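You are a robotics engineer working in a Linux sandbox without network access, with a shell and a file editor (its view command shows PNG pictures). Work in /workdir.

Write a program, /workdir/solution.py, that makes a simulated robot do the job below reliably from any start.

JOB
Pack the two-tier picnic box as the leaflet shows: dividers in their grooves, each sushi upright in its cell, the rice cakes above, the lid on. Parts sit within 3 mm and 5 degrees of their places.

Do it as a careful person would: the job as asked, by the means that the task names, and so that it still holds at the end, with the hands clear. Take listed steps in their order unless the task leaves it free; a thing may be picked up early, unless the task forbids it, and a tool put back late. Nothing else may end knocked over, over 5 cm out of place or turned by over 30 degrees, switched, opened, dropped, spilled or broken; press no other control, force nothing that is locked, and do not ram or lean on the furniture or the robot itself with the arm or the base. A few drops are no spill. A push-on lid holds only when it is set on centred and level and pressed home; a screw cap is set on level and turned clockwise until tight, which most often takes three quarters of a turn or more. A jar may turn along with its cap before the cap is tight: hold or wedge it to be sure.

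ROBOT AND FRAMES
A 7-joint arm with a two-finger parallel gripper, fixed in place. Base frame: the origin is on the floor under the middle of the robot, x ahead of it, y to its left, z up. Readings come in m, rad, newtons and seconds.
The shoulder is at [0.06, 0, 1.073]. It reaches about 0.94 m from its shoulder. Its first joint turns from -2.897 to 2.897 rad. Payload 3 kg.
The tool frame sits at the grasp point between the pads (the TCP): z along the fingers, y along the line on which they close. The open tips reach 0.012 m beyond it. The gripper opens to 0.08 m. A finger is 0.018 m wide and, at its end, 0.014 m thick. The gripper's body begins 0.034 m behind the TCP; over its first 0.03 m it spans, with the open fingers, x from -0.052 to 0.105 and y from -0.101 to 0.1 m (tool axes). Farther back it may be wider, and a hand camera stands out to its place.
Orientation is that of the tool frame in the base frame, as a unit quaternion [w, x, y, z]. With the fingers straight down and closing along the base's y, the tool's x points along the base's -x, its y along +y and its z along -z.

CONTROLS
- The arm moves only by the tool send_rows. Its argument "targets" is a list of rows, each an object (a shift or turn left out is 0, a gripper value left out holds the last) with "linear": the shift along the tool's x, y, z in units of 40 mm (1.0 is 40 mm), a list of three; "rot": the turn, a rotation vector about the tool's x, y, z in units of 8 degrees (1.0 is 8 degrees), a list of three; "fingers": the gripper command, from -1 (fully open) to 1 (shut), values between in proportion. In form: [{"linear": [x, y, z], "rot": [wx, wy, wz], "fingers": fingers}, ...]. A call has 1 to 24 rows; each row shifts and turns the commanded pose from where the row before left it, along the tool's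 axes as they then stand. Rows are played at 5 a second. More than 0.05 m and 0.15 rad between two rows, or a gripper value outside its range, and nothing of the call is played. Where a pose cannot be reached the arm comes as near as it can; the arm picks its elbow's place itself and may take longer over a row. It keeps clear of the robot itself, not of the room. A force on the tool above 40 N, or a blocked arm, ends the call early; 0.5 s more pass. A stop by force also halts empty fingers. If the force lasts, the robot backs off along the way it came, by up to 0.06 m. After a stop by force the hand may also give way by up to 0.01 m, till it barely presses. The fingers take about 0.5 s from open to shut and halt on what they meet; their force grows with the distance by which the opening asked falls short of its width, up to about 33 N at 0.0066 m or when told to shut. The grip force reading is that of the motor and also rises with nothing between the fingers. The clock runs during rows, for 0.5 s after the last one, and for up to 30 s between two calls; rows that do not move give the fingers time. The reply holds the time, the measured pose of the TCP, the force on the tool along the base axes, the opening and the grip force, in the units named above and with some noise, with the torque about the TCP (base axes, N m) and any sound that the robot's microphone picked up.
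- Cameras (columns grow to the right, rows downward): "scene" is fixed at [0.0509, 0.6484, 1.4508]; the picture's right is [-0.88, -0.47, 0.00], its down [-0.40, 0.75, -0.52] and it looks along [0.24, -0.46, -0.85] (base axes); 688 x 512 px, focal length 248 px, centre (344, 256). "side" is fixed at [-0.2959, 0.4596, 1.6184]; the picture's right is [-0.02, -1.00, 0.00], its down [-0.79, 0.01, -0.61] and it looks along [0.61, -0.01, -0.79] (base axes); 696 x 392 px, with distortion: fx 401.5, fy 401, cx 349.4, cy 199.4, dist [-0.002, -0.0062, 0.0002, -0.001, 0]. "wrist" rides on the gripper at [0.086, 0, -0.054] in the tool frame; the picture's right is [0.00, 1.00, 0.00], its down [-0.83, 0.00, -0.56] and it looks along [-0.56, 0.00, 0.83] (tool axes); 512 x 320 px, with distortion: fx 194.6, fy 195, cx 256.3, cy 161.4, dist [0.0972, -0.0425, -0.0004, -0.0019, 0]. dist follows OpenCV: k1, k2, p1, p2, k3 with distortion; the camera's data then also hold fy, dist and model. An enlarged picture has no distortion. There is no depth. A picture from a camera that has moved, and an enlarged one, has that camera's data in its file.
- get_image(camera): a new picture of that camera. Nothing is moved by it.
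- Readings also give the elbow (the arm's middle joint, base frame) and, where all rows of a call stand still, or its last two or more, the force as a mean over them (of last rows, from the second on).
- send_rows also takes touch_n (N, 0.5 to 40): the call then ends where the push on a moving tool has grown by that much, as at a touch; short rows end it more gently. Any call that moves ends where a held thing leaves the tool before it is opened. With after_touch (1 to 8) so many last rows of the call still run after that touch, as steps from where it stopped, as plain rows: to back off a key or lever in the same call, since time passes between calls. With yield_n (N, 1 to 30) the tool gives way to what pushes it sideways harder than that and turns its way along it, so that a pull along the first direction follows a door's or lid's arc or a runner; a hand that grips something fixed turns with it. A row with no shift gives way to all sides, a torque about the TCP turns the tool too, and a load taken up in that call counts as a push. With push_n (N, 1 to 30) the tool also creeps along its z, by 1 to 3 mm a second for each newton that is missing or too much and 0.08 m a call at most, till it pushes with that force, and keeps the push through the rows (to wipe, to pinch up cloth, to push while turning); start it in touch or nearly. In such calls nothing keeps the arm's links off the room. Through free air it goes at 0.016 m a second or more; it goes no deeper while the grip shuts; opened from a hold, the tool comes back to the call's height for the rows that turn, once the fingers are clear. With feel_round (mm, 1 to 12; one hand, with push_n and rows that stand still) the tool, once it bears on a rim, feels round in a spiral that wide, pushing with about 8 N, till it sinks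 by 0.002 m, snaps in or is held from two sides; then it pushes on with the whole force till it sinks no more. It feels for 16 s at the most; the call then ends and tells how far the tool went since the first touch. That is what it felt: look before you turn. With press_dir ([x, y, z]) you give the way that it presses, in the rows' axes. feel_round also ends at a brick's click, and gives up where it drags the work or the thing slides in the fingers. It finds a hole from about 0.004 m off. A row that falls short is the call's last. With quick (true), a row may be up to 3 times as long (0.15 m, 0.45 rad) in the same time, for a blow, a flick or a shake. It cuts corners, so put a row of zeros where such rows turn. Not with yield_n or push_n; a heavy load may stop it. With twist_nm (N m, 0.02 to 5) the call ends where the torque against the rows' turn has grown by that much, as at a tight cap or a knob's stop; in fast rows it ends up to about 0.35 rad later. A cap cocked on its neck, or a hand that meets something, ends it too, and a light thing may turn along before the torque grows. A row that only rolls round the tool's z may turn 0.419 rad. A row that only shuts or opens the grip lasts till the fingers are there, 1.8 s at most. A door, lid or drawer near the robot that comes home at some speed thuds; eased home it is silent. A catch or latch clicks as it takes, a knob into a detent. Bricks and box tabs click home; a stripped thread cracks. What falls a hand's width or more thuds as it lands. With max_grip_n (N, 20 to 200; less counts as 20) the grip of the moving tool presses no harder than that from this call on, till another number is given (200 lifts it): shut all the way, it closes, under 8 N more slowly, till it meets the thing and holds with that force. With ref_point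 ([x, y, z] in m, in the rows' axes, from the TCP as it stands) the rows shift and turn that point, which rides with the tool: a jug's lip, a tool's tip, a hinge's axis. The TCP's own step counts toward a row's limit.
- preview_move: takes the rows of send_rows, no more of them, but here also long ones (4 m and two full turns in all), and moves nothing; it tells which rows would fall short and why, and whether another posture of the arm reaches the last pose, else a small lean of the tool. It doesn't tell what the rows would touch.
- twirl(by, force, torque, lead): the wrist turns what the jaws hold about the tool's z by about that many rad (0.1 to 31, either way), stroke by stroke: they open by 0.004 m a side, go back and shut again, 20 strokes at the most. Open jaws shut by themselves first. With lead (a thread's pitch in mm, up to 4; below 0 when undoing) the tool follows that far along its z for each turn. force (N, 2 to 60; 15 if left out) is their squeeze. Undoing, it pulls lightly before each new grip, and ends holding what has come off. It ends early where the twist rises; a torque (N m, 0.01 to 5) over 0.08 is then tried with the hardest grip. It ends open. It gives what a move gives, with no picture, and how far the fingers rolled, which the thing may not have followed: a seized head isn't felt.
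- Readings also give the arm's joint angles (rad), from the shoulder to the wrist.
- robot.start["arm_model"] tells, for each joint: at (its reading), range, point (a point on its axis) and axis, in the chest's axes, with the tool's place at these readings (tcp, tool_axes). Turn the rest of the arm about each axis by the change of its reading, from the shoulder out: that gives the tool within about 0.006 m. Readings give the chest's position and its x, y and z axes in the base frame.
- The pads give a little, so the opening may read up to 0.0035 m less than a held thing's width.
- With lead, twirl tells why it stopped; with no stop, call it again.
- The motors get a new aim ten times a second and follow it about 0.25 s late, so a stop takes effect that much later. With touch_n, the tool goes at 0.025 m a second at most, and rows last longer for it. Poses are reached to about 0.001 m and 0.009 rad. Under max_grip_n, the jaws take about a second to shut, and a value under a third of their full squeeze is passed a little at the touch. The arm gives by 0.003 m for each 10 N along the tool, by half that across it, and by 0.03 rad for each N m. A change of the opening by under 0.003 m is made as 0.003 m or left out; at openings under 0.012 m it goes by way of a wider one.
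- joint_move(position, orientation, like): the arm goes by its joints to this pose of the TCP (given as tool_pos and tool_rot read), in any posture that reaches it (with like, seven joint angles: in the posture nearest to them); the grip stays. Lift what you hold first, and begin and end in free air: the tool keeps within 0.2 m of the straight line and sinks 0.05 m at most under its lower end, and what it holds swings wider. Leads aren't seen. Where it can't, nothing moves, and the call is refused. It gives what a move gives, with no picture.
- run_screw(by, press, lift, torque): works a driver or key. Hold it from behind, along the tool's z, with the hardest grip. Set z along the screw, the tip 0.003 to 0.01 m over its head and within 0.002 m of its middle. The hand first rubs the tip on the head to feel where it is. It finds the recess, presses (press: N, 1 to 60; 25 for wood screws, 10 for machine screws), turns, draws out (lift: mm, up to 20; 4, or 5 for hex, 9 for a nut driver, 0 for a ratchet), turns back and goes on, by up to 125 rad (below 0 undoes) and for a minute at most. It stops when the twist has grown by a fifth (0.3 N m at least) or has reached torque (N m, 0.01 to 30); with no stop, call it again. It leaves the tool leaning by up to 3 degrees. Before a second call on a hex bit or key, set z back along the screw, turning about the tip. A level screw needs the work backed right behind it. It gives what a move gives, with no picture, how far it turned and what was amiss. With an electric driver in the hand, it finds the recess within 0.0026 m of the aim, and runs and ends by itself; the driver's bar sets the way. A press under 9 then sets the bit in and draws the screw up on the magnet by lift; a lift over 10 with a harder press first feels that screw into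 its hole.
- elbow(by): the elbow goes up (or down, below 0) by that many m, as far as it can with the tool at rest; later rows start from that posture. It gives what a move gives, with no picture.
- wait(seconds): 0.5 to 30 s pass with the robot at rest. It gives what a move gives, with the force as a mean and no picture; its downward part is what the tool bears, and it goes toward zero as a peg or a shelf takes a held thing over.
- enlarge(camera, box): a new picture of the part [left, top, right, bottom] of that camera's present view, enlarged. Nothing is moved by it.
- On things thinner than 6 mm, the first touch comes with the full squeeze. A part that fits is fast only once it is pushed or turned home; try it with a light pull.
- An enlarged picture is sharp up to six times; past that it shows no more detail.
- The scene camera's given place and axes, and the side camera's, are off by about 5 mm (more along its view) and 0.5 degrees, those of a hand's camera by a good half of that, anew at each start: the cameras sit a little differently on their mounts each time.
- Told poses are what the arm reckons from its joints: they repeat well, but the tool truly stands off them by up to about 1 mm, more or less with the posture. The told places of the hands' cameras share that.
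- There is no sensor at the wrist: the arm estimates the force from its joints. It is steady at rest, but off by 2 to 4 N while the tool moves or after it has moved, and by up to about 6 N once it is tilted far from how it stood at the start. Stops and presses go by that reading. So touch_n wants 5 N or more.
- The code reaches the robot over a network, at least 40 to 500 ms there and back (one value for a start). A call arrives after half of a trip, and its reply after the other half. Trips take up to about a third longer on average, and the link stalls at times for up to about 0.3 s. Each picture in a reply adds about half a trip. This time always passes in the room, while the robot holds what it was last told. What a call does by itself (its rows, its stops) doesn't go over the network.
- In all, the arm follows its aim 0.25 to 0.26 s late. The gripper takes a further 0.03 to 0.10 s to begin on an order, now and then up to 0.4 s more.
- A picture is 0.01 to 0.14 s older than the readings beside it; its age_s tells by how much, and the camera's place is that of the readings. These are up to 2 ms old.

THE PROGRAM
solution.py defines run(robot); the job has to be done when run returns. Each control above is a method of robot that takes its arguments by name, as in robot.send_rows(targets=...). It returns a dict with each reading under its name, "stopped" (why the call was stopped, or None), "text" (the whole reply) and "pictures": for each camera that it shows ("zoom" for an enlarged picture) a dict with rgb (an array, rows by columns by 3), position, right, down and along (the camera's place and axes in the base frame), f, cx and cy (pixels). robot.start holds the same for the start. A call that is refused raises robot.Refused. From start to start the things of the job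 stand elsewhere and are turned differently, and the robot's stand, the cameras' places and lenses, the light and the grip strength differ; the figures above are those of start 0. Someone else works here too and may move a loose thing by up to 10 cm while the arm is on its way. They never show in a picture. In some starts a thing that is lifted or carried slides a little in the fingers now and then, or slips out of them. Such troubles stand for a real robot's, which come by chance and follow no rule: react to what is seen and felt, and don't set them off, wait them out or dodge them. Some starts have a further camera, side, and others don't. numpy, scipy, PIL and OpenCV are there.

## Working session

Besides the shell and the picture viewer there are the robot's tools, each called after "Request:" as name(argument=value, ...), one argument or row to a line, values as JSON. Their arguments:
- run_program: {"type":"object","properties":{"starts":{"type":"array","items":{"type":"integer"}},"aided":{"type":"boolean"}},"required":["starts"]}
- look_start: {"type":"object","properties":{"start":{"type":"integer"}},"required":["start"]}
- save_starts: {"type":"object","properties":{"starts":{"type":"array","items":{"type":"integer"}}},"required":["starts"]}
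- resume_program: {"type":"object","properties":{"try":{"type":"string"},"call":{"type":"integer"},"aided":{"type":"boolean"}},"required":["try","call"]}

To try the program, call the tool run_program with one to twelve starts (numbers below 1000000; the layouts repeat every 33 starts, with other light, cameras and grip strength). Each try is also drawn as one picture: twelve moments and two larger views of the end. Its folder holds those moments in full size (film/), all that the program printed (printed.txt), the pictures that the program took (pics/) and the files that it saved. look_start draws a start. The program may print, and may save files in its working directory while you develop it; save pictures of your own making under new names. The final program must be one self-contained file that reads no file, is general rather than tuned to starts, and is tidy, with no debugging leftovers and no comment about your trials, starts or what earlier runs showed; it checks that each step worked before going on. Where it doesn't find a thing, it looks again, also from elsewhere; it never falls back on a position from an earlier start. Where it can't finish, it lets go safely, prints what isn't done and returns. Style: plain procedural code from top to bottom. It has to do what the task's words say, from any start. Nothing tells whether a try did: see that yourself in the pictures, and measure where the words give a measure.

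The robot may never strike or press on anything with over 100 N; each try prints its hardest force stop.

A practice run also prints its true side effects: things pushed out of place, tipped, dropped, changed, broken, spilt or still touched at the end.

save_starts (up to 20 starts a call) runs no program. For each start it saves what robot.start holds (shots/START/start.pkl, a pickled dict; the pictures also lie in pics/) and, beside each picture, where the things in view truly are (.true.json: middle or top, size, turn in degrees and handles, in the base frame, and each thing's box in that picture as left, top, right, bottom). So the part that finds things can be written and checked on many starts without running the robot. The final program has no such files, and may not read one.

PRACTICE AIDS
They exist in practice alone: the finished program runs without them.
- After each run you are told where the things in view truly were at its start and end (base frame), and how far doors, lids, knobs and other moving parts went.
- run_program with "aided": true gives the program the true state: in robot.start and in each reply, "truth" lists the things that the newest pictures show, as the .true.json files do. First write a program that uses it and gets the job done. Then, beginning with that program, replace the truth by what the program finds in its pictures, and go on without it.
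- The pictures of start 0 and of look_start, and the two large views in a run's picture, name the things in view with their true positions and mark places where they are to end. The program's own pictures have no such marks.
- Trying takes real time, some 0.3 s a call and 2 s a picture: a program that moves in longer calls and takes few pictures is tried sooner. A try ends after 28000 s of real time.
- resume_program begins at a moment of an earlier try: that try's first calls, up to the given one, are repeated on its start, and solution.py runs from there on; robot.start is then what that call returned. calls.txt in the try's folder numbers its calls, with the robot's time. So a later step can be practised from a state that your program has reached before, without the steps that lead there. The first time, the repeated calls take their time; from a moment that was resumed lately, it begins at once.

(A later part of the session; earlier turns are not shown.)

```bash
cd /workdir && cat dev/p6b.py
```

```text
# ---------------------------------------------------------------- finding what has gone astray

LID_MARKS = [slab(HANDLE_HALF, LID_TOP, HANDLE_TOP)] + [
    (circle(radius, LID_TOP / MM)[0] + side * np.array([x, y, 0])) * MM
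    for (x, y, radius), side in product(((-61, 47, 24), (-25, 56, 14), (-70, 6, 14)), (1, -1))]


def food_patches(kind):
    colour, (_, radius, shape) = tint(kind, True), FOOD[kind]
    profile, waist = SHAPES[shape]
    ring = np.array([(0, 0), *profile, (profile[-1][0], 0)]) * MM
    walked = np.r_[0, np.cumsum(np.linalg.norm(np.diff(ring, axis=0), axis=1))]
    stops = np.column_stack([np.interp(np.linspace(0, walked[-1], 23), walked, axis) for axis in ring.T])
    for row, (low, high) in enumerate(zip(stops, stops[1:])):
        (z, r), (dz, dr) = (low + high) / 2, high - low
        if shape == 'roll':
            shade = 'black' if z < (waist - 0.2) * MM or r > ROLL_RICE else 'rice' if r > radius else colour
        else:
            shade = colour if z > waist * MM or shape == 'cake' and z < 0.2 * MM else 'rice'
        count = int(3 + 0.8 * r / MM)
        for way in circle(1.0, 0.0, count=count)[0] @ spin(row):
            yield r * way + z * UP, (dz * way - dr * UP) * 2 * np.pi * r / count, shade


def box_patches(box, counts, top, sides, weight=1):
    size = (box[-1] - box[0]) / counts
    for cell, axis, side in product(product(*map(range, counts)), range(3), (0, 1)):
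        if cell[axis] == side * (counts[axis] - 1):
            point, normal = box[0] + (np.array(cell) + 0.5) * size, np.zeros(3)
            point[axis], normal[axis] = box[-side][axis], weight * (2 * side - 1) * size.prod() / size[axis]
            yield point, normal, top if normal[2] > 0 else sides


def skin(kind):
    """Patches of a thing's surface about its middle: their places, outward normals times area, and colours."""
    if kind in FOOD:
        patches = food_patches(kind)
    elif kind in DIVIDER_LENGTH:
        patches = box_patches(corners(*extent(kind)), (18, 1, 5), 'gold', 'gold')
    elif kind == 'lid':
        patches = [*box_patches(slab(TIER_HALF, 3 * MM, LID_TOP), (10, 9, 1), 'black', 'black'),
                   *box_patches(LID_MARKS[0], (6, 2, 2), 'red', 'red', 8)]
    else:
        patches = box_patches(slab(TIER_RED_HALF, 0, TIER_RED_TOP), (9, 8, 2), 'red', 'black')
    points, normals, shades = map(np.array, zip(*patches))
    return points - extent(kind).mean(0), 4 * normals / np.linalg.norm(normals, axis=1).sum(), shades


def unexplained(picture, thing, colour=None):
    """A mask of the picture without the other things that could hide this one, or show this colour of it."""
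    mask = np.ones_like(picture.open_view)
    for other in sorted(now.things, key=lambda other: other.place[2, 3]):
        if other is thing or other.astray:
            continue
        cover(picture, apply(other.place, hull(other.kind, 1.5 * MM)), mask, 0)
        if other.kind in TIERS and colour != 'red':
            cover(picture, apply(other.place, slab(TIER_INNER_HALF, TIER_HEIGHT, TIER_HEIGHT)), mask, 1)
        if other.kind == 'lid' and colour != 'black':
            cover(picture, apply(other.place, hull('lid', 2 * MM)), mask, 1)
            for mark in LID_MARKS if colour in ('gold', 'egg') else LID_MARKS[:1]:
                cover(picture, apply(other.place, mark), mask, 0)
    if len(now.leaflet) and colour:
        cover(picture, now.leaflet[now.leaflet[:, 2] > now.table + 0.025], mask, 0)
    return mask & picture.open_view


def evidence(picture, thing, colour, size):
    """A map of how much each pixel speaks for or against a patch of a thing that has this colour."""
    match = likeness(picture, colour)
    worth = np.full_like(match, {'rice': 0.1, 'black': 0.6}.get(colour, 1.0))
    for other in things(*BOX) if colour == 'rice' else []:
        cover(picture, apply(other.place, hull(other.kind, -3 * MM)), worth, 0.8)
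    rarity = 1 - gaussian_filter(match, size, truncate=2)
    return (match * (0.3 + worth * rarity) - 0.3) * unexplained(picture, thing, colour)


def locate(thing, pictures, point, reach):
    """The pose, within reach of a point, in which a thing best accounts for the colours in the pictures."""
    points, normals, shades = skin(thing.kind)
    colours, layer = np.unique(shades, return_inverse=True)
    chance, maps, seeds = np.random.default_rng(0), [], []
    for picture in pictures:
        size = (0.12 if thing.kind in BOX else 0.022) * picture.focal[0] / length(point - camera(picture)[:3, 3])
        layers = np.stack([evidence(picture, thing, colour, size) for colour in colours])
        maps.append(np.pad(layers, ((0, 0), (1, 1), (1, 1))))
        weights = np.maximum(layers.max(0), 0).ravel().astype(float) ** 2 + 1e-6
        rows, columns = np.divmod(chance.choice(weights.size, 20000, p=weights / weights.sum()), picture.size[0])
        seeds.append(onto_level(picture, np.c_[columns, rows], now.table + 0.12 * chance.random((20000, 1)) ** 2))

    def merits(middles, turns):
        total = 0
        for picture, layers in zip(pictures, maps):
            spots = project(picture, middles[:, None] + points @ turns.transpose(0, 2, 1))[0]
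            columns, rows = np.clip(spots + 1.5, 0, picture.size + 1).astype(int).transpose(2, 0, 1)
            sight = camera(picture)[:3, 3] - middles
            nearness = np.clip((camera(picture)[2, 3] - point[2]) / sight[:, 2:], 0, 1.6) ** 2
            sight = nearness * unit(np.einsum('nij,ni->nj', turns, sight))
            total = total + np.sum(layers[layer, rows, columns] * np.maximum(sight @ normals.T, 0), 1) / len(pictures)
        bottom, support = middles[:, 2] + (turns[:, 2] @ points.T).min(1), now.table + 12 * MM
        for other in set(things(*BOX)) - {thing}:
            over = np.all(np.abs(apply(inverse(other.place), middles)[:, :2]) < TIER_HALF, 1)
            support = np.maximum(support, over * (other.place[2, 3] + extent(other.kind)[1, 2]))
        unsupported = np.abs(bottom - np.clip(bottom, now.table - MM, support))
        return total - 40 * unsupported - (np.linalg.norm((middles - point)[:, :2], axis=1) > reach)

    seeds = np.vstack(seeds)
    seeds = seeds[np.linalg.norm((seeds - point)[:, :2], axis=1) < reach]
    middles = chance.permutation(np.vstack([seeds, [point]]))[:6000]
    ranges = [1, 0.5, 1] if thing.kind in FOOD else [1, 0.1, 0.2] if thing.kind in BOX else [1, 0.06, 1]
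    turns = Rotation.from_euler('ZYX', chance.uniform(-np.pi, np.pi, (len(middles), 3)) * ranges).as_matrix()
    nimble = 1.5 / np.maximum(np.linalg.norm(np.abs(points).max(0) * (1 - np.eye(3)), axis=1), 0.018)
    for step in np.geomspace(7, 0.4, 14) * MM:
        kept = int(10 + 30 * step / MM)
        best = np.resize(np.argsort(-merits(middles, turns))[:kept], 900)
        steps = step * (np.arange(900) > kept)[:, None] * chance.random((900, 1)) ** 0.5
        middles = middles[best] + steps * chance.normal(size=(900, 3))
        turns = turns[best] @ turn(steps * nimble * chance.normal(size=(900, 3)))
    return pose(middles[0] - turns[0] @ extent(thing.kind).mean(0), turns[0]), merits(middles[:1], turns[:1])[0]


def turned_about_middle(kind, place, vector):
    middle = extent(kind).mean(0)
    return place @ pose(middle - turn(vector) @ middle, turn(vector))


def fit_freely(thing, pictures):
    """The pose of a rigid thing near its supposed one, however it lies, and how well it matches."""
    kind, thin = thing.kind, thing.kind in DIVIDER_LENGTH

    def best(starts):
        return max((fit(pictures, model(kind), start, 2 * FREE, np.r_[COARSE[thin:], MM]) for start in starts),
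                   key=lambda result: result[1])

    tilts = product((0, 35, -35, 90), [0]) if thin else product((0, 15, -15), repeat=2)
    starts = thing.place, locate(thing, pictures, centre(thing), 0.05)[0]
    place, share = best(turned_about_middle(kind, start, np.array([*angles, 0]) * DEG) for start, angles in product(starts, tilts))
    if thin:
        place, share = best(nudged(place, [along * MM, 0, 0, 0, 0, 0]) for along in (0, -15, 15, -30, 30))
        twins = [place, turned_about_middle(kind, place, [np.pi, 0, 0])]
        place = min(twins, key=tilt) if kind == 'plain' else max(
            twins, key=lambda twin: sum(notches(picture, twin, kind) for picture in pictures))
    return place, share


def measure(thing):
    """Measure a thing from two sides, however it lies. Returns the pictures, or None if it is not there."""
    kind, boxed = thing.kind, over_box(centre(thing))
    if kind in DIVIDER_LENGTH:
        pictures = views_of(thing, 0.2, 3, 26 * DEG, across(thing, (0, -20, 20)), 25 * MM)
    else:
        pictures = views_of(thing, 0.16 if kind in FOOD else 0.27, slant=(22 if boxed else 32) * DEG)
    if kind in FOOD:
        for picture in pictures if boxed else []:
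            picture.open_view = unexplained(picture, thing)
        place, merit = fit_food(kind, pictures, centre(thing), boxed)
    else:
        place, merit = fit_freely(thing, pictures)
    if merit < 0.55:
        return None
    relocate(thing, place if kind in FOOD else facing(place, thing.place[:3, 1]))
    return pictures


def seek(thing):
    """Find a thing, near its last place first and then all over the table. Returns the close pictures."""
    last = centre(thing)
    spots = [np.r_[(now.shoulder + 0.55 * spin(now.table_bearing + offset * DEG)[:, 0])[:2], now.table]
             for offset in (-45, -15, 15, 45)]
    near, far = [(last, 0.16)], [(spot, 0.3) for spot in sorted(spots, key=lambda spot: length(spot - last))]
    for areas, slant, least in ((near, 22, 0.06), (near, 48, 0.02), (far, 22, 0.08), (far, 45, 0.03), (near, 10, 0.02)):
        for point, reach in areas:
            pictures = []
            for _ in range(3):
                travel(viewpoint(point, 0.1 + reach * 0.8, slant * DEG, earlier=pictures, but=stack(thing)), FULL_OPENING)
                pictures.append(look())
            for _ in range(3):
                place, merit = locate(thing, pictures, point, reach)
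                if merit < least:
                    break
                relocate(thing, place if thing.kind in FOOD else facing(place, thing.place[:3, 1]))
                close = measure(thing)
                if close:
                    return close
                for picture in pictures:
                    cover(picture, apply(place, hull(thing.kind, 4 * MM)), picture.open_view, 0)
    raise Stuck(f'the {thing.kind} piece is not to be found')
```

```bash
cd /workdir && sed -n 328,460p dev/p7.py
```

```text
            if kind in TIERS and (attempt or target.host is None):
                slack = 13 * MM  # the camera cannot tell how far a tier has slid down in the fingers
            seated = stopped and now.tool[2, 3] - tool[2, 3] < slack
        if seated:
            let_go()
            offset = inverse(target_place(target)) @ thing.place
            relocate(thing, target_place(target) if kind not in FOOD else raised(thing.place, -offset[2, 3]))
            thing.host, thing.astray = target.host, False
            return
        rise(above[2, 3] + 5 * MM - now.tool[2, 3])
        check_grip()
        if kind in DIVIDER_LENGTH and target.host is not None:
            square_up()
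    raise Trouble(f'the {kind} piece does not go into its place')


def stances(grip):
    """The ways that a held piece of food can be turned by leaning the hand, the most upright first."""
    return sorted(LEANS @ grip[:3, :3].T, key=lambda rotation: -rotation[2, 2])


def put_away():
    """Set what is held back on the table; food goes on a free spot, as nearly upright as can be."""
    thing = now.held
    if thing.kind not in FOOD:
        set_down(Target(None, thing.home))
        return find_dividers() if thing.kind in DIVIDER_LENGTH else None
    spot = free_spot(carried()[:3, 3])
    for rotation in stances(now.grip):
        target = Target(None, pose(spot - (SURFACES[thing.kind] @ rotation[2]).min() * UP, rotation))
        tools, costs = set_poses(thing.kind, target, now.grip)
        if best_tool(tools, costs, now.release, hindrances(thing, target), 3.5 * MM, 2 * MM)[1] is not None:
            return set_down(target)
    raise Trouble(f'the {thing.kind} piece cannot be set down as it is held')


def easiest_grip(thing, grips, places):
    """The easiest of these grips on a thing in one of these poses, as (its pose, grip)."""
    points, best = surroundings(thing), (np.inf, None, None)
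    for grip in sorted(grips, key=lambda grip: grip.cost):
        if grip.cost < best[0]:
            extra = grip.cost + (tilt(stances(grip.tool)[0]) / (6 * DEG) if len(places) > 1 else 0)
            cost, index = best_tool(places @ grip.tool, extra, grip.wide, points, 4 * MM, 0.8 * MM, best[0])
            if index is not None:
                best = cost, places[index], grip
    return best[1:]


def drag(thing, top, shift, depth):
    """Press the shut fingers lightly on a point on top of a thing, and slide it over what it lies on."""
    tools = np.array([pose(top - depth * UP - hand(heading, lean) @ [9 * MM * np.sign(lean), 0, 12 * MM], hand(heading, lean))
                      for heading, lean in product(np.arange(0, 360, 10) * DEG, np.arange(-30, 31, 6) * DEG)])
    beneath = things(*DIVIDER_LENGTH) if thing.host is not None and thing.kind not in TIERS else []
    points = around(obstacles(thing, *beneath), top)
    index = best_tool(tools, 0, 0, np.vstack([points, points - shift]), 8 * MM, MM)[1]
    if index is None:
        raise Trouble(f'the fingers do not get at the {thing.kind} piece')
    tool = tools[index]
    travel(within_reach(raised(tool, 0.025)), 0)
    follow(line(now.tool, raised(tool, depth + 6 * MM), 0.01))
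    settle(raised(tool, depth + 6 * MM))
    if thing.kind in DIVIDER_LENGTH and thing.astray:
        follow(line(now.tool, raised(tool, -8 * MM), 0.003), touch_n=5)
        tool = raised(now.tool, -1.2 * MM)
    moved = pose(tool[:3, 3] + shift, tool[:3, :3])
    follow(line(now.tool, tool, 0.002) + [tool] + line(tool, moved, max(MM, length(shift) / 8)) + [moved],
           touch_n=12 if thing.kind in FOOD else 25)
    rise(0.025)


def nudge(thing, distance):
    """Slide a thing that cannot be taken to where there is more room round it."""
    body = apply(thing.place, SURFACES[thing.kind])
    middle = centre(thing)
    points = around(obstacles(thing), middle, 0.13, 0.13)
    points = points[points[:, 2] > body[:, 2].min() + 5 * MM][::2, :2]

    def crowding(shift):
        gaps = np.linalg.norm(points[:, None] - (body[::7] + shift)[:, :2], axis=2).min(1, initial=1)
        return np.sum(np.exp(-gaps / (10 * MM))) + 20 * length(middle + shift - now.shoulder)

    shift = min(distance * circle(1.0, 0.0, count=12)[0], key=crowding)
    thing.astray = True
    if thing.kind in FOOD:
        drag(thing, np.r_[middle[:2], body[:, 2].max()], shift, 3.6 * MM)
    else:
        drag(thing, middle + 3 * MM * UP + 0.3 * shift, shift, 0)


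def restage(thing, pictures):
    """Move a piece of food to where it is easier to take, and stand it up."""
    place, grip = easiest_grip(thing, GRIPS[thing.kind], thing.place @ likenesses(thing.kind))
    if grip is None:
        place, grip = easiest_grip(thing, odd_food_grips(thing), thing.place[None])
    if grip is None:
        return nudge(thing, 8 * MM if over_box(centre(thing)) else 20 * MM)
    pick(thing, place, grip, pictures)
    put_away()


# ---------------------------------------------------------------- standing a fallen divider up

def lid_halves(lid):
    """The lid's frame at the top of its plate, for the two sides of its handle."""
    return raised(lid.place, LID_TOP) @ likenesses('lid')


def tip_over_handle(lid):
    """Rest the flat divider on the corner of the lid's handle and let go: it tips, and leans on the handle."""
    thing = now.held
    rest = pose([0, HANDLE_HALF[1] - 9.5 * MM + DIVIDER_HEIGHT, HANDLE_TOP - LID_TOP + DIVIDER_THICKNESS / 2],
                turn([np.pi / 2, 0, 0]))
    tools = np.array([half @ rest @ twin @ now.grip for half, twin in product(lid_halves(lid), likenesses(thing.kind))])
    index = best_tool(tools, 0, FULL_OPENING, around(obstacles(lid), centre(lid)), 0.02, 2 * MM)[1]
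    if index is None:
        raise Trouble('the handle of the lid is out of reach')
    travel(raised(tools[index], 0.03))
    check_grip()
    follow(line(now.tool, raised(tools[index], -9 * MM), 0.002), touch_n=6)
    follow([raised(now.tool, 0.8 * MM)])
    let_go()


def push_upright(thing, lid):
    """Push the foot of a leaning divider up to the lid's handle, and take it by its upper edge."""
    half = max(lid_halves(lid), key=lambda half: apply(inverse(half), centre(thing))[1])
    along = apply(inverse(half), centre(thing))[0]
    rotations = [hand(heading, lean * DEG) for heading, lean in product((0, np.pi), (0, 6, -6, 12, -12))]
    tools = np.array([half @ pose([along, -21 * MM, 1.3 * MM - lowest(pose([0, 0, 0], rotation), hand_boxes(0)[:1])], rotation)
                      for rotation in rotations])
    points = around(obstacles(lid, thing), centre(lid))
    index = best_tool(tools, 0, 0.06, np.vstack([points, points - 28 * MM * half[:3, 1]]), 0.02, 2 * MM)[1]
    if index is None:
```

```bash
cd /workdir && cat dev/p4.py dev/p5.py
```

```text
# ---------------------------------------------------------------- the food

# Each kind: the colour that shows from above, the radius of that patch, and the shape.
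FOOD = {
    'tuna': ('tuna', 15.5 * MM, 'dome'), 'salmon': ('salmon', 15.5 * MM, 'dome'), 'egg': ('egg', 15.5 * MM, 'dome'),
    'cucumber': ('green', 8.5 * MM, 'roll'), 'plum': ('plum', 9.2 * MM, 'roll'),
    'pink': ('pink', 20 * MM, 'cake'), 'green': ('green', 20 * MM, 'cake'),
}

# Each shape: its profile as (height, radius) in mm, and the height at which its colour begins.
SHAPES = {
    'dome': ([(0, 10), (4.2, 15.4), (11, 16.3), (13.6, 16.7), (16, 17), (19.5, 16), (22.5, 14.1), (25.3, 10.9),
              (27.2, 7.2), (28.2, 3)], 13.6),
    'roll': ([(0, 16), (1, 17), (26.6, 17), (27.6, 16)], 27.6),
    'cake': ([(0, 16), (6, 20), (13, 22.3), (16.7, 21.2), (26.8, 14.5), (29.2, 9.3), (30, 1)], 13),
}
ROLL_RICE = 15.4 * MM
FOOD_MIDDLE = 14 * MM * UP
BODIES = {shape: np.vstack([circle(r * MM, z * MM)[0] for z, r in profile]) for shape, (profile, _) in SHAPES.items()}


def tint(kind, boxed):
    """The colour that tells a piece of food from the table, or from the red box."""
    return 'crimson' if boxed and kind == 'tuna' else FOOD[kind][0]


def food_model(kind, colour=None, boxed=False):
    """The edges of a piece of food; against the dark box, those of its white part too."""
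    colour, (_, radius, shape) = colour or tint(kind, boxed), FOOD[kind]
    profile, waist = np.array(SHAPES[shape][0]) * MM, SHAPES[shape][1] * MM

    def edges(eye):
        outline = silhouette(BODIES[shape], eye, 'darkness' if shape == 'roll' else colour)
        heights, above, below = outline[0][:, 2], unit(eye - profile[-1, 0] * UP)[2], -unit(eye)[2]
        if shape == 'roll':
            face = [circle(radius, waist, colour), circle(ROLL_RICE, waist, 'white')] if above > 0.2 else []
            return face + [part(outline, ((heights > 3 * MM) | (above < 0.4)) & ((heights < waist - 3 * MM) | (above < 0)))]
        belt = circle(np.interp(waist, *profile.T), waist, colour, 50)
        facing = np.sum(unit(belt[0] * [1, 1, 0]) * unit(eye - belt[0]), 1) > 0.08
        found = [part(outline, heights > waist + 0.3 * MM), part(belt, facing)]
        if shape == 'dome' and above > 0.3 or shape == 'cake' and below > 0.2:
            points, tangents, _ = circle(*profile[-1 if shape == 'dome' else 0, ::-1], count=20)
            found.append((points, -tangents, colour))
        if boxed:
            found.append(part((*outline[:2], 'paleness'), heights < waist - MM))
        return found

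    return edges


def packed_model(kind):
    """The model of a piece of food as it shows against the red tier and its golden dividers."""
    if kind in ('pink', 'green', 'salmon'):
        return lambda eye: [silhouette(BODIES[FOOD[kind][2]], eye, 'paleness', 1.5 * MM)]
    return food_model(kind, {'tuna': 'blueness', 'egg': 'yellowness'}.get(kind))


def squashed_model(kind, width):
    """The model of a piece of food that is squeezed to this width along its y axis."""
    scale, edges = np.array([1, min(1, width / np.ptp(BODIES[FOOD[kind][2]][:, 1])), 1]), food_model(kind)
    return lambda eye: [(points * scale, unit(ways * scale), colour) for points, ways, colour in edges(eye / scale)]


def spot_food(picture):
    """Round patches of the foods' colours and sizes, as (kind, rough middle, merit)."""
    origin, found = camera(picture)[:3, 3], []
    ring = circle(1.0, 0.0, count=20)[0]
    for kind, (colour, radius, shape) in FOOD.items():
        match = likeness(picture, colour)
        mask = np.zeros_like(picture.open_view)
        cv2.drawContours(mask, [outline for outline, _ in blobs(picture, match > 0.5, 8)], -1, 1, -1)
        depth = cv2.distanceTransform(mask, cv2.DIST_L2, 5)
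        rows, columns = np.nonzero((depth >= cv2.dilate(depth, np.ones((7, 7)))) & (depth > 1.5))
        if not len(rows):
            continue
        height = now.table + (31 if shape == 'roll' else 23) * MM
        for middle, room in zip(onto_level(picture, np.c_[columns, rows], height), depth[rows, columns]):
            way = middle - origin
            if not 0.4 < room * project(picture, middle)[1] / picture.focal[0] / radius < 1.6 or length(way) > 0.55:
                continue
            around = ring if shape == 'roll' else ring @ turn(shortest_turn(UP, -way)).T

            def share(image, *sizes):
                spots = project(picture, middle + radius * np.vstack([around * size for size in sizes]))[0]
                shown = sample(picture.open_view, spots) > 0
                return sample(image, spots)[shown].mean() if shown.mean() > 0.6 else np.nan

            for _ in range(3):
                points = middle + radius * np.vstack([around * size for size in (0.7, 1.0, 1.2)])
                weights = sample(match, project(picture, points)[0]) + 1e-3
                middle = onto_level(picture, project(picture, weights @ points / weights.sum())[0], height)[0]
            merit = share(match, 0.45, 0.7) - share(match, 1.4, 1.6)
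            if shape == 'roll':
                merit *= min(1, 2 * share(likeness(picture, 'white'), 1.4))
            elif kind in ('egg', 'tuna'):
                merit -= max(0, share(likeness(picture, 'black'), 1.2, 1.4) - 0.5)
            if merit > 0.5:
                found.append((kind, middle, merit))
    found.sort(key=lambda item: -item[2])
    return [item for i, item in enumerate(found)
            if all(length((item[1] - other[1])[:2]) > 22 * MM for other in found[:i])]


def overlap(pictures, kind, place, boxed):
    """From 0 to 1: how well the colours that a piece of food would show agree with those in the pictures."""
    colour, (_, radius, shape) = tint(kind, boxed), FOOD[kind]
    body, waist, both, either = BODIES[shape], SHAPES[shape][1] * MM, 0, 1
    for picture in pictures:
        eye, (expected, near) = apply(inverse(place), camera(picture)[:3, 3]), np.zeros((2, *picture.open_view.shape), np.uint8)
        lower, upper = body[body[:, 2] <= waist], body[body[:, 2] >= waist]
        if shape == 'roll':
            layers = [(body, 2)] + [(upper, 0), (circle(radius, waist)[0], 1)] * int(eye[2] > waist)
        else:
            layers = [(lower, 2), (upper, 1)][::1 if eye[2] > waist else -1]
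            layers += [(body[body[:, 2] == 0], 1)] * int(shape == 'cake' and eye[2] < 0)
        for points, value in layers:
            cover(picture, apply(place, points), expected, value)
        cover(picture, apply(place, 1.25 * (body - FOOD_MIDDLE) + FOOD_MIDDLE), near, 1)
        expected *= picture.open_view
        seen = (likeness(picture, colour) > 0.5) & (near & picture.open_view > 0)
        plain = likeness(picture, 'wrap' if shape == 'roll' else 'rice')[expected == 2]
        both += np.sum(seen & (expected == 1)) + 0.25 * plain.sum()
        either += np.sum(seen | (expected == 1)) + 0.25 * plain.size
    return both / either


def fit_food(kind, pictures, middle, boxed):
    """The pose of a piece of food near this point, however it lies, and how well it matches."""
    model, results = food_model(kind, boxed=boxed), []

    def attempt(middle, tilt, spread, bonus):
        start = pose(middle - turn(tilt) @ FOOD_MIDDLE, turn(tilt))
        place, share = fit(pictures, model, start, [20 * MM] * 3 + [spread] * 2 + [0], np.array([9, 6, 3, 2, 1]) * MM)
        results.append((share ** 0.3 * overlap(pictures, kind, place, boxed) ** 0.7 + bonus, place))

    attempt(middle, np.zeros(3), 0, 0.035)
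    for tilt, count in ((0, 1), (35, 5), (80, 6), (125, 6), (165, 3)):
        merit, place = max(results, key=lambda result: result[0])
        if merit > 0.9 and tilt:
            break
        for heading in np.arange(count) * 2 * np.pi / count:
            attempt(apply(place, FOOD_MIDDLE) if merit > 0.5 else middle, spin(heading)[:, 0] * tilt * DEG, 40 * DEG, 0.0)
    return max(results, key=lambda result: result[0])[::-1]


# ---------------------------------------------------------------- what stands where, and the room between

@dataclass(eq=False)
class Thing:
    kind: str
    place: np.ndarray
    host: object = None     # the tier in or on which it has been set
    home: object = None     # where it last stood on the table or the rack
    astray: bool = False    # it has fallen, or is not where it was
    checked: bool = False   # it has been seen to sit right in the box


def ring_points(half, height, spacing):
    return np.vstack([points for points, _, _ in rectangle(half, height, None, spacing)])


def sheet_points(half, height, spacing):
    x, y = np.meshgrid(*(np.linspace(-size, size, round(2 * size / spacing) + 1) for size in half))
    return np.c_[x.ravel(), y.ravel(), np.full(x.size, height)]


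def surface_points(kind):
    """Points on those parts of a thing that the hand could run into."""
    if kind in FOOD:
        return BODIES[FOOD[kind][2]]
    if kind in DIVIDER_LENGTH:
        return np.vstack([ring_points([DIVIDER_LENGTH[kind] / 2, DIVIDER_THICKNESS / 2], height, spacing)
                          for height, spacing in ((DIVIDER_HEIGHT, 1.5 * MM), (12 * MM, 4 * MM), (0, 20 * MM))])
    if kind == 'lid':
        return np.vstack([sheet_points(TIER_HALF, LID_TOP, 7 * MM), sheet_points(HANDLE_HALF, HANDLE_TOP, 3 * MM),
                          ring_points(TIER_HALF, LID_TOP, 2 * MM), ring_points(TIER_HALF, 0, 20 * MM)])
    ribs = [(0, TIER_INNER_HALF[1] - 3 * MM)] if kind == 'upper' else [
        (SHORT_GROOVE, TIER_INNER_HALF[1] - 3 * MM), (TIER_INNER_HALF[0] - 3 * MM, LONG_GROOVE)]
    return np.vstack([ring_points(TIER_INNER_HALF, TIER_HEIGHT, MM), ring_points(TIER_HALF, TIER_HEIGHT, 2 * MM),
                      ring_points(TIER_INNER_HALF, 32 * MM, 4 * MM), sheet_points(TIER_INNER_HALF, TIER_FLOOR, 12 * MM)]
                     + [ring_points(TIER_HALF, height * MM, 5 * MM) for height in (0, 17, 34)]
                     + [sheet_points([4 * MM, 4 * MM], RIB_TOP, 4 * MM) + [x * a, y * b, 0]
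                        for (x, y), a, b in product(ribs, (1, -1), (1, -1))])


SURFACES = {kind: surface_points(kind) for kind in [*FOOD, *DIVIDER_LENGTH, 'lid', 'lower', 'upper']}


def things(*kinds):
    return [thing for thing in now.things if thing.kind in kinds]


def loose(*kinds):
    return [thing for thing in things(*kinds) if thing.host is None and thing is not now.held]


def base(thing):
    return thing if thing.host is None else base(thing.host)


def stack(thing):
    """A thing and all that moves with it."""
    return [other for other in now.things if base(other) is base(thing)]


def relocate(thing, place):
    change = place @ np.linalg.inv(thing.place)
    for other in stack(thing):
        other.place = change @ other.place


def extent(kind, margin=0.0):
    return np.array([SURFACES[kind].min(0) - margin, SURFACES[kind].max(0) + margin])


def centre(thing):
    return apply(thing.place, extent(thing.kind).mean(0))


def tilt(place):
    return angle_between(place[:3, 2], UP)


def carried():
    """The pose of the held thing."""
    return now.tool @ inverse(now.grip)


def obstacles(*but):
    return np.vstack([now.leaflet, now.rails] + [apply(thing.place, SURFACES[thing.kind]) for thing in now.things
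                                                 if thing not in but and base(thing) is not now.held])


def around(points, centre, close=0.07, far=0.26):
    """All the points close to a place, and some of those farther off."""
    distance = np.linalg.norm(points[:, :2] - centre[:2], axis=1)
    return np.vstack([points[distance < close], points[(distance >= close) & (distance < far)][::3]])


def box_distance(boxes, points):
    """The least distance of some points from some boxes; below zero where a point lies inside one."""
    gaps = [np.maximum(boxes[:, :1, axis] - along, along - boxes[:, 1:, axis]) for axis, along in enumerate(points.T.copy())]
    deepest = np.maximum(np.maximum(gaps[0], gaps[1]), gaps[2]).min(initial=1)
    return float(deepest if deepest <= 0 else np.sqrt(sum(np.maximum(gap, 0) ** 2 for gap in gaps).min(initial=1)))


def lowest(tool, boxes):
    """The height of the lowest corner of some of the hand's boxes."""
    slope = tool[2, :3] * [1, -np.sign(tool[2, 1]), 1]
    return tool[2, 3] + np.minimum(boxes[:, 0] * slope, boxes[:, 1] * slope).sum(1).min()


def clearance(tool, opening, points, floor=None, load=None):
    """The least distance of the hand, the wrist and a load from the points and from a level floor."""
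    floor = now.table if floor is None else floor
    boxes, local, wrist = hand_boxes(opening), apply(inverse(tool), points), wrist_state(tool)[2]
    local[:, 1] = np.abs(local[:, 1])
    room = min(box_distance(boxes, local[local[:, 2] < 0.04]), lowest(tool, boxes) - floor,
               min(np.linalg.norm(points - wrist, axis=1).min(initial=1), wrist[2] - floor) - WRIST_RADIUS)
    if load is not None:
        place, box = tool @ inverse(now.grip), extent(load.kind)
        room = min(room, box_distance(box[None], apply(inverse(place), points)),
                   apply(place, corners(*box))[:, 2].min() - floor)
    return room


def strain(tools, spare=5 * MM):
    """How awkward tool poses are for the arm; infinite beyond its reach."""
    distance, twist, _ = wrist_state(tools)
    lean = np.arccos(np.clip(-tools[..., 2, 2], -1, 1))
    end_stop = np.minimum(twist - TWIST_MIN, TWIST_MAX - twist)
    cost = ((lean / (30 * DEG)) ** 2 + np.maximum(0, 1 - (WRIST_FAR - distance) / 0.03) ** 2
            + np.maximum(0, 1 - end_stop / (20 * DEG)) + 0.08 * np.abs(twist - wrist_state(now.tool)[1]))
    possible = (distance > WRIST_NEAR) & (distance < WRIST_FAR - spare) & (end_stop > spare * 10) & (lean < 56 * DEG)
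    return np.where(possible, cost, np.inf)


def best_tool(tools, extra, opening, points, ample, least, bound=np.inf, spare=5 * MM):
    """The easiest of these tool poses that leaves room for the hand, as (cost, index)."""
    costs, best = strain(tools, spare) + extra, (bound, None)
    for index in np.argsort(costs):
        if costs[index] >= best[0]:
            break
        room = clearance(tools[index], opening, points)
        cost = costs[index] + 3 * max(0, (ample - room) / (ample - least)) ** 2
        if room >= least and cost < best[0]:
            best = cost, index
    return best if best[1] is not None else (np.inf, None)


# ---------------------------------------------------------------- travelling and looking

def lifted(tool, height, pull=0.0):
    """The pose at another height, drawn toward the robot by pull."""
    toward = unit((now.shoulder - tool[:3, 3]) * [1, 1, 0])
    return within_reach(pose(tool[:3, 3] + (height - tool[2, 3]) * UP + pull * toward, tool[:3, :3]))


def route(goal, opening):
    """Stations of the lowest way up, across and down that keeps clear of everything."""
    points, start = obstacles(), now.tool

    def free(a, b, margin, floor=None):
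        return all(clearance(tool, opening, around(points, tool[:3, 3], far=0.32), floor, now.held) > margin
                   for tool in map(within_reach, line(a, b, 0.015)))

    ends = [min(clearance(tool, opening, points, None, now.held), 8 * MM) - 1.5 * MM for tool in (start, goal)]
    far = length((goal - start)[:2, 3]) > 0.03
    for rise, pull in product((0, 0.015, 0.03, 0.05, 0.08, 0.12, 0.17, 0.24), (0, 0.1)):
        height = max(start[2, 3], goal[2, 3]) + rise
        over = [lifted(start, height), lifted(start, height, pull), lifted(goal, height, pull), lifted(goal, height)]
        if (all(free(a, b, 12 * MM, now.table + 0.045 * far) for a, b in zip(over, over[1:]))
                and free(start, over[0], ends[0]) and free(over[3], goal, ends[1])):
            return [start, *over, goal]
    raise Trouble('there is no free way for the hand')


def unwind():
    """High over the table, bring the arm back to its plain posture with the elbow up."""
    heading = bearing(now.tool[:3, 3] - now.shoulder)
    high = pose([*(now.shoulder + 0.45 * spin(heading)[:, 0])[:2], now.table + 0.42], hand(heading))
    follow(line(now.tool, lifted(now.tool, high[2, 3])) + line(lifted(now.tool, high[2, 3]), high))
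    keep(now.robot.joint_move(position=high[:3, 3].tolist(), like=[heading, -0.3, 0, 2.2, 0, 1.0, 0],
                              orientation=np.roll(Rotation.from_matrix(high[:3, :3]).as_quat(), 1).tolist()))


def travel(goal, opening=None):
    """Go to a pose in free air. A stop on the way is a reason to check what is held."""
    for _ in range(4):
        if abs(now.joints[2]) > 0.8:
            keep(now.robot.elbow(by=0.2))
        if abs(now.joints[2]) > 1.4:
            unwind()
        stations = route(goal, max(now.opening, opening or 0))
        step = 0.028 if now.held is not None else 0.045
        path = [within_reach(tool) for a, b in zip(stations, stations[1:])
                if np.abs(a - b).max() > MM for tool in line(a, b, step)]
        stopped = follow(path + [within_reach(goal)], opening)
        distance, angle = miss(within_reach(goal))
        if stopped and now.held is not None:
            check_grip()
        if not stopped and distance < 6 * MM and angle < 3 * DEG:
            return
    raise Trouble('the arm does not get to its pose')


def viewpoint(point, distance, slant=32 * DEG, headings=None, earlier=(), but=()):
    """A tool pose from which the camera sees a point well, and from another side than the earlier pictures."""
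    options, points = [], around(obstacles(*but), point, far=0.4)
    headings = np.arange(0, 360, 15) * DEG if headings is None else headings
    for heading, farther in product(headings, (1, 1.3, 1.7)):
        way = np.sin(slant) * spin(heading)[:, 0] - np.cos(slant) * UP
        tool = within_reach(pose(point - farther * distance * way - hand(heading) @ now.mount[:3, 3], hand(heading)))
        eye = tool @ now.mount
        sight = unit(point - eye[:3, 3])
        stray = angle_between(sight, way)
        alike = sum(max(0, 1 - angle_between(sight, point - camera(other)[:3, 3]) / (65 * DEG)) for other in earlier)
        if stray < 24 * DEG:
            cost = strain(lifted(tool, tool[2, 3], 0.03), 0) + 2 * stray + farther + 4 * alike
            options.append((cost, tool, sight))
    best, whole = (np.inf, None), around(obstacles(), point, far=0.4)
    for cost, tool, sight in sorted(options, key=lambda option: option[0]):
        if cost < best[0] and clearance(tool, FULL_OPENING, whole, None, now.held) > 15 * MM:
            ahead = (point - points) @ sight
            aside = np.linalg.norm(np.cross(points - point, sight), axis=1)[ahead > 8 * MM]
            cost += 3 * max(0, 1 - aside.min(initial=1) / (18 * MM))
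            best = min(best, (cost, tool), key=lambda option: option[0])
    if best[1] is None:
        raise Trouble('the camera cannot get a view')
    return best[1]


def hull(kind, margin):
    """Points whose convex outline takes in a thing of this kind."""
    if kind in FOOD:
        return FOOD_MIDDLE + (SURFACES[kind] - FOOD_MIDDLE) * (1 + margin / (15 * MM))
    return corners(*extent(kind, margin))


def look(thing=None, margin=10 * MM):
    """A picture past what is held; with a thing, enlarged to where it is thought to be."""
    picture = take(None if thing is None else apply(thing.place, hull(thing.kind, margin)))
    if now.held is not None:
        cover(picture, apply(carried(), hull(now.held.kind, 3 * MM)), picture.open_view, 0)
    return picture
```

```bash
cd /workdir && cat dev/p6.py
```

```text
# ---------------------------------------------------------------- finding things

STOCK = {'lower': 1, 'upper': 1, 'lid': 1, 'tuna': 2, 'salmon': 2, 'egg': 2, 'cucumber': 2, 'plum': 1,
         'pink': 2, 'green': 2}
TIERS, BOX = ('lower', 'upper'), ('lower', 'upper', 'lid')
FLAT = np.array([20 * MM, 20 * MM, 0, 0, 0, 10 * DEG])
FREE = np.array([20 * MM] * 3 + [10 * DEG] * 3)
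COARSE, FINE = np.array([20, 12, 6, 3, 1.5]) * MM, np.array([6, 3, 1.5, 1]) * MM
OVERVIEW_HEIGHT = 0.31


def model(kind):
    if kind in FOOD:
        return food_model(kind)
    if kind in DIVIDER_LENGTH:
        return divider_model(kind)
    return lid_edges if kind == 'lid' else tier_edges


def facing(place, way):
    """Of the two poses that a half turn makes alike, the one whose y axis points more this way."""
    return place if place[:3, 1] @ way >= 0 else place @ pose([0, 0, 0], spin(np.pi))


def over_box(point):
    """Whether a point lies within the outline of a tier or the lid."""
    return any(np.all(np.abs(apply(inverse(part.place), point)[:2]) < TIER_HALF) for part in things(*BOX))


def notice_box(picture):
    """Note the tiers and the lid in a wide picture: new ones, and those that have been moved."""
    for kinds, places in ((TIERS, spot_tiers(picture)), (('lid',), spot_lids(picture, now.table))):
        for place in places:
            known = [thing for thing in things(*kinds) if thing is not now.held]
            nearest = min(known, key=lambda thing: length((thing.place - place)[:3, 3]), default=None)
            distance = np.inf if nearest is None else length((nearest.place - place)[:3, 3])
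            if distance > 0.13 and len(things(*kinds)) < len(kinds):
                now.things.append(Thing(kinds[-1], place, home=place))
            elif distance > 15 * MM and nearest is not None:
                place[2, 3] = nearest.place[2, 3]
                place, share = fit([picture], model(nearest.kind), place, FLAT, COARSE)
                if share > 0.7:
                    relocate(nearest, facing(place, nearest.place[:3, 1]))


def notice_food(picture):
    """Note the food in a wide picture: new pieces, and those that have been moved."""
    eye, shown = camera(picture)[:3, 3], []
    for kind, middle, _ in spot_food(picture):
        sight = unit(middle - eye)
        same = [thing for thing in things(kind) if length(np.cross(centre(thing) + 0.01 * UP - eye, sight)) < 24 * MM]
        if not same and not over_box(middle) and (loose(kind) or len(things(kind)) < STOCK[kind]):
            same = [Thing(kind, pose([*middle[:2], now.table], np.eye(3)))]
            now.things += same
        for thing in set(same) & set(loose(kind)) if length(middle - eye) < 0.25 else ():
            thing.place = pose(thing.place[:3, 3] + (middle - centre(thing)) * [1, 1, 0], thing.place[:3, :3])
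        shown += same
    for kind in FOOD:
        missed = [thing for thing in loose(kind) if thing not in shown and in_view(picture, [centre(thing)])[0]]
        missed.sort(key=lambda thing: length(centre(thing) - eye))
        for thing in missed[:max(0, len(things(kind)) - STOCK[kind])]:
            now.things.remove(thing)


def notice(picture):
    notice_box(picture)
    notice_food(picture)


def overviews():
    """Tool poses high over the table, on arcs round the robot."""
    for radius, way in ((0.53, 1), (0.36, -1), (0.66, 1)):
        for offset in np.array([-56, -28, 0, 28, 56]) * way * DEG:
            heading = now.table_bearing + offset
            position = now.shoulder + radius * spin(heading)[:, 0]
            yield within_reach(pose([*position[:2], now.table + OVERVIEW_HEIGHT], hand(heading)))


def look_round(found):
    """Look over the table till found() holds."""
    for tool in overviews():
        if found():
            return
        travel(tool, None if now.held else FULL_OPENING)
        now.views.append(look())
        notice(now.views[-1])


def across(divider, spread=(0,)):
    """Headings from which a divider is seen from its long sides."""
    return bearing(divider.place[:3, 0]) + np.add.outer([90, -90], spread).ravel() * DEG


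def views_of(thing, distance, count=2, slant=32 * DEG, headings=None, margin=14 * MM):
    """Enlarged pictures of a thing from different sides."""
    pictures = []
    for _ in range(count):
        travel(viewpoint(centre(thing), distance, slant, headings, pictures, stack(thing)), FULL_OPENING)
        pictures.append(look(thing, margin))
    return pictures


def begin(robot):
    """Find where the table is, from the tiers in the first pictures."""
    now.robot = robot
    keep(robot.start)
    now.shoulder = np.array(robot.start['chest position']) + robot.start['arm_model']['point'][0]
    now.correction, now.things = np.eye(4), []
    now.leaflet = now.rails = np.zeros((0, 3))
    raws = robot.start['pictures']
    now.gains = balance([raws['wrist']])
    now.lens = develop(raws['wrist'], now.gains, True)
    now.mount = inverse(now.tool) @ now.lens.told
    tiers = [place for name, raw in raws.items() for place in spot_tiers(develop(raw, balance([raw]), name == 'wrist'))]
    for heading in np.array([0, 30, 60, 90, 60, 30, 0, -30, -60, -90]) * DEG:
        if not tiers:
            position = now.shoulder + 0.45 * spin(heading)[:, 0]
            follow(line(now.tool, pose([*position[:2], robot.start['tool_pos'][2]], hand(heading))))
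            tiers = spot_tiers(take())
    if not tiers:
        raise Stuck('no tier is to be seen')
    middle = np.median([place[:3, 3] for place in tiers], 0)
    now.table, now.table_bearing = middle[2], bearing(middle - now.shoulder)


def calibrate(tier):
    """Fit the camera's seat on the hand to views of a tier and of the finger pads."""
    pads = take(apply(now.tool, corners(*np.array([[-12, -56, -9], [12, 56, 14]]) * MM)))
    pads.open_view[:] = 1
    pictures = views_of(tier, 0.25, 4)
    place, share = fit(pictures, tier_edges, tier.place, LEVEL, np.r_[COARSE, MM], [pads])
    if share < 0.6:
        now.correction = np.eye(4)
        raise Trouble('the views of a tier do not agree')
    tier.place = place
    return pictures


def survey():
    """Find everything on the table, and tell the tiers apart."""
    now.things, now.views, now.rack = [], [], None
    travel(list(overviews())[2], FULL_OPENING)
    now.gains = balance([now.robot.get_image(camera='wrist')['pictures']['wrist']])
    look_round(lambda: len(now.views) >= 5 and len(things(*TIERS)) == 2 and spot_leaflet(now.views) is not None)
    if len(things(*TIERS)) < 2:
        raise Trouble('a tier is missing')
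    leaflet = spot_leaflet(now.views)
    now.leaflet = now.leaflet if leaflet is None else leaflet
    near, far = sorted(things(*TIERS), key=lambda tier: length(centre(tier) - now.shoulder))
    pictures = {near: calibrate(near), far: views_of(far, 0.25)}
    far.place, share = fit(pictures[far], tier_edges, far.place, LEVEL, COARSE)
    if share < 0.6:
        raise Trouble('the views of a tier do not agree')
    lower = max(pictures, key=lambda tier: np.mean([grooves(picture, tier.place) for picture in pictures[tier]]))
    lower.kind, lower.place = 'lower', facing(lower.place, centre(lower) - now.shoulder)
    now.table, now.things = min(near.place[2, 3], far.place[2, 3]), [near, far]
    for picture in now.views:
        notice(picture)
    look_round(lambda: all(len(things(kind)) >= count for kind, count in STOCK.items()))
    find_dividers()
    now.outline = np.array([centre(thing) for thing in now.things])


def find_dividers():
    """Look at the rack for its dividers."""
    if now.rack is None:
        racks = [rack for rack in map(spot_rack, now.views) if rack]
        if not racks:
            raise Trouble('the rack is not to be seen')
        now.rack = max(racks, key=lambda rack: rack[0])[1]
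    for _ in range(3):
        before, headings = now.rack, bearing(now.rack[:3, 1]) + np.array([0, np.pi])
        travel(viewpoint(before[:3, 3] + 20 * MM * UP, 0.26, 28 * DEG, headings, but=things(*DIVIDER_LENGTH)))
        now.rack = (spot_rack(look()) or (0, before))[1]
        if length((now.rack - before)[:3, 3]) < 20 * MM:
            break
    picture = take(apply(now.rack, slab([0.11, 0.1], 0, 25 * MM)))
    missed, offsets = loose(*DIVIDER_LENGTH), []
    for kind, place in spot_dividers(picture, now.rack):
        kind = 'plain' if kind == 'short' and notches(picture, place, kind) < 0.4 else kind
        known = min((thing for thing in missed if thing.kind == kind), default=None,
                    key=lambda thing: length((thing.place - place)[:3, 3]))
        if not over_box(place[:3, 3]):
            offsets.append(apply(inverse(now.rack), place[:3, 3]))
            if known is None:
                now.things.append(Thing(kind, place, home=place))
            else:
                known.place = known.home = place
                missed.remove(known)
    for thing in missed:
        thing.astray = True
    if len(offsets) > 2:
        rail = sheet_points([9 * MM, np.ptp(offsets, 0)[1] / 2 + 16 * MM], 12 * MM, 4 * MM) + np.mean(offsets, 0)
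        now.rails = apply(now.rack, np.vstack([rail + [side * 56 * MM, 0, 0] for side in (1, -1)]))


def search(picture, thing):
    """Look for a rigid thing all round its last place. Returns whether it is there."""
    others = [other for other in things(*TIERS) if other not in stack(thing)]
    rim, tries = ring_points(TIER_HALF, extent(thing.kind)[1, 2], 10 * MM), []
    for x, y, angle in product(*[np.arange(-105, 106, 35) * MM] * 2, np.array([0, -20, 20]) * DEG):
        place, share = fit([picture], model(thing.kind), nudged(thing.place, [x, y, 0, 0, 0, angle]), FLAT, COARSE[:4])
        if share > 0.6 and all(length((other.place - place)[:2, 3]) > 0.1 for other in others):
            tries.append((share * in_view(picture, apply(place, rim)).mean(), place))
    merit, place = max(tries, key=lambda result: result[0], default=(0, None))
    if merit > 0.3:
        relocate(thing, facing(place, thing.place[:3, 1]))
    return merit > 0.3


def examine(thing):
    """Measure a thing where it is thought to stand. Returns the pictures."""
    kind = thing.kind
    if kind in FOOD:
        travel(viewpoint(centre(thing), 0.16, but=[thing]), FULL_OPENING)
        notice(look())
        pictures = thing in now.things and measure(thing)
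        if pictures:
            return pictures
    else:
        pictures = views_of(thing, 0.2, 1, 18 * DEG, across(thing), 10 * MM) if kind in DIVIDER_LENGTH else views_of(thing, 0.25)
        place, share = fit(pictures, model(kind), thing.place, FLAT, FINE)
        if share > 0.45:
            relocate(thing, place)
            return pictures
    if kind in DIVIDER_LENGTH:
        find_dividers()
    elif kind in FOOD and len(things(kind)) > STOCK[kind] and thing in now.things:
        now.things.remove(thing)
    elif kind in FOOD or not search(look(), thing):
        thing.astray = True
    raise Trouble(f'the {kind} piece is not where it was')


def rim_in_sight(tier, tool):
    """How many of a tier's four walls the camera would see well past the held thing."""
    view = SimpleNamespace(**{**vars(now.lens), 'told': tool @ now.mount, 'open_view': np.ones_like(now.lens.open_view)})
    mask_fingers(view, tool)
    if now.held is not None:
        cover(view, apply(tool @ inverse(now.grip), hull(now.held.kind, 5 * MM)), view.open_view, 0)
    return sum(min(in_view(view, apply(tier.place, points)).sum() / 14, 1) for points, _, _ in tier_edges(None))


def refit(tier, pictures):
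    """Correct a tier's pose from close pictures. Returns whether the tier is about where it was."""
    place, share = fit(pictures, tier_edges, tier.place, [5 * MM, 5 * MM, 0.1 * MM, 0, 0, 3 * DEG], FINE)
    if share > 0.55:
        relocate(tier, place)
    return share > 0.55


def unmoved(tier):
    """Whether what the camera sees of a tier from here is about where it is thought to be."""
    place, share = fit([look()], tier_edges, tier.place, [5 * MM, 5 * MM, MM, 0, 0, 2 * DEG], FINE)
    return share > 0.55 and length((place - tier.place)[:3, 3]) < 4 * MM


def track(tier, tool):
    """Measure a tier from this pose, or from one near it that shows more of its rim."""
    shifts = np.array(list(product(*[np.arange(-120, 121, 30) * MM] * 2, (0, 0.04, 0.08, 0.13, 0.18))))
    shifts = shifts[np.argsort(np.linalg.norm(shifts, axis=1))]
    for _ in range(3):
        points, best = around(obstacles(), tool[:3, 3], far=0.45), (np.inf, tool)
        for shift in shifts:
            if length(shift) - 4 * 0.2 > best[0]:
                break
            moved = within_reach(pose(tool[:3, 3] + shift, tool[:3, :3]))
            cost = length((moved - tool)[:3, 3]) - 0.2 * rim_in_sight(tier, moved)
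            if cost < best[0] and clearance(moved, now.opening, points, None, now.held) > 5 * MM:
                best = cost, moved
        travel(best[1])
        if refit(tier, [look(tier)]):
            return
        old = tier.place
        if not search(look(), tier):
            look_round(lambda: tier.place is not old)
        tool = within_reach(tier.place @ inverse(old) @ tool)
    tier.astray = True
    raise Trouble(f'the {tier.kind} tier is not where it was')


def colour_share(colour, points):
    """How much of this colour the wide pictures show at points, where most of them agree."""
    seen = [np.where(in_view(view, points), sample(likeness(view, colour), project(view, points)[0]), np.nan)
            for view in now.views]
    return float(np.ma.median(np.ma.masked_invalid(seen), axis=0).filled(0).mean())


def free_spot(near):
    """A place on the bare table, within easy reach and away from everything."""
    outline = cv2.convexHull(np.vstack([now.outline, *map(centre, now.things)])[:, :2].astype(np.float32))
    points, options = obstacles()[::3, :2], []
    for x, y in product(np.arange(-0.75, 0.75, 0.02), repeat=2):
        spot = np.array([*(now.shoulder[:2] + [x, y]), now.table])
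        if 0.42 < np.hypot(x, y) < 0.72 and cv2.pointPolygonTest(outline, tuple(spot[:2]), True) > -0.02:
            disc = spot + np.vstack([circle(radius * MM, 0, count=12)[0] for radius in (12, 24, 36)])
            if colour_share('white', disc) > 0.93:
                room = min(np.linalg.norm(points - spot[:2], axis=1).min(), 0.11)
                options.append((length(spot - near) - 6 * room + abs(np.hypot(x, y) - 0.6), spot))
    if not options:
        raise Trouble('there is no free place on the table')
    return min(options, key=lambda option: option[0])[1]
```

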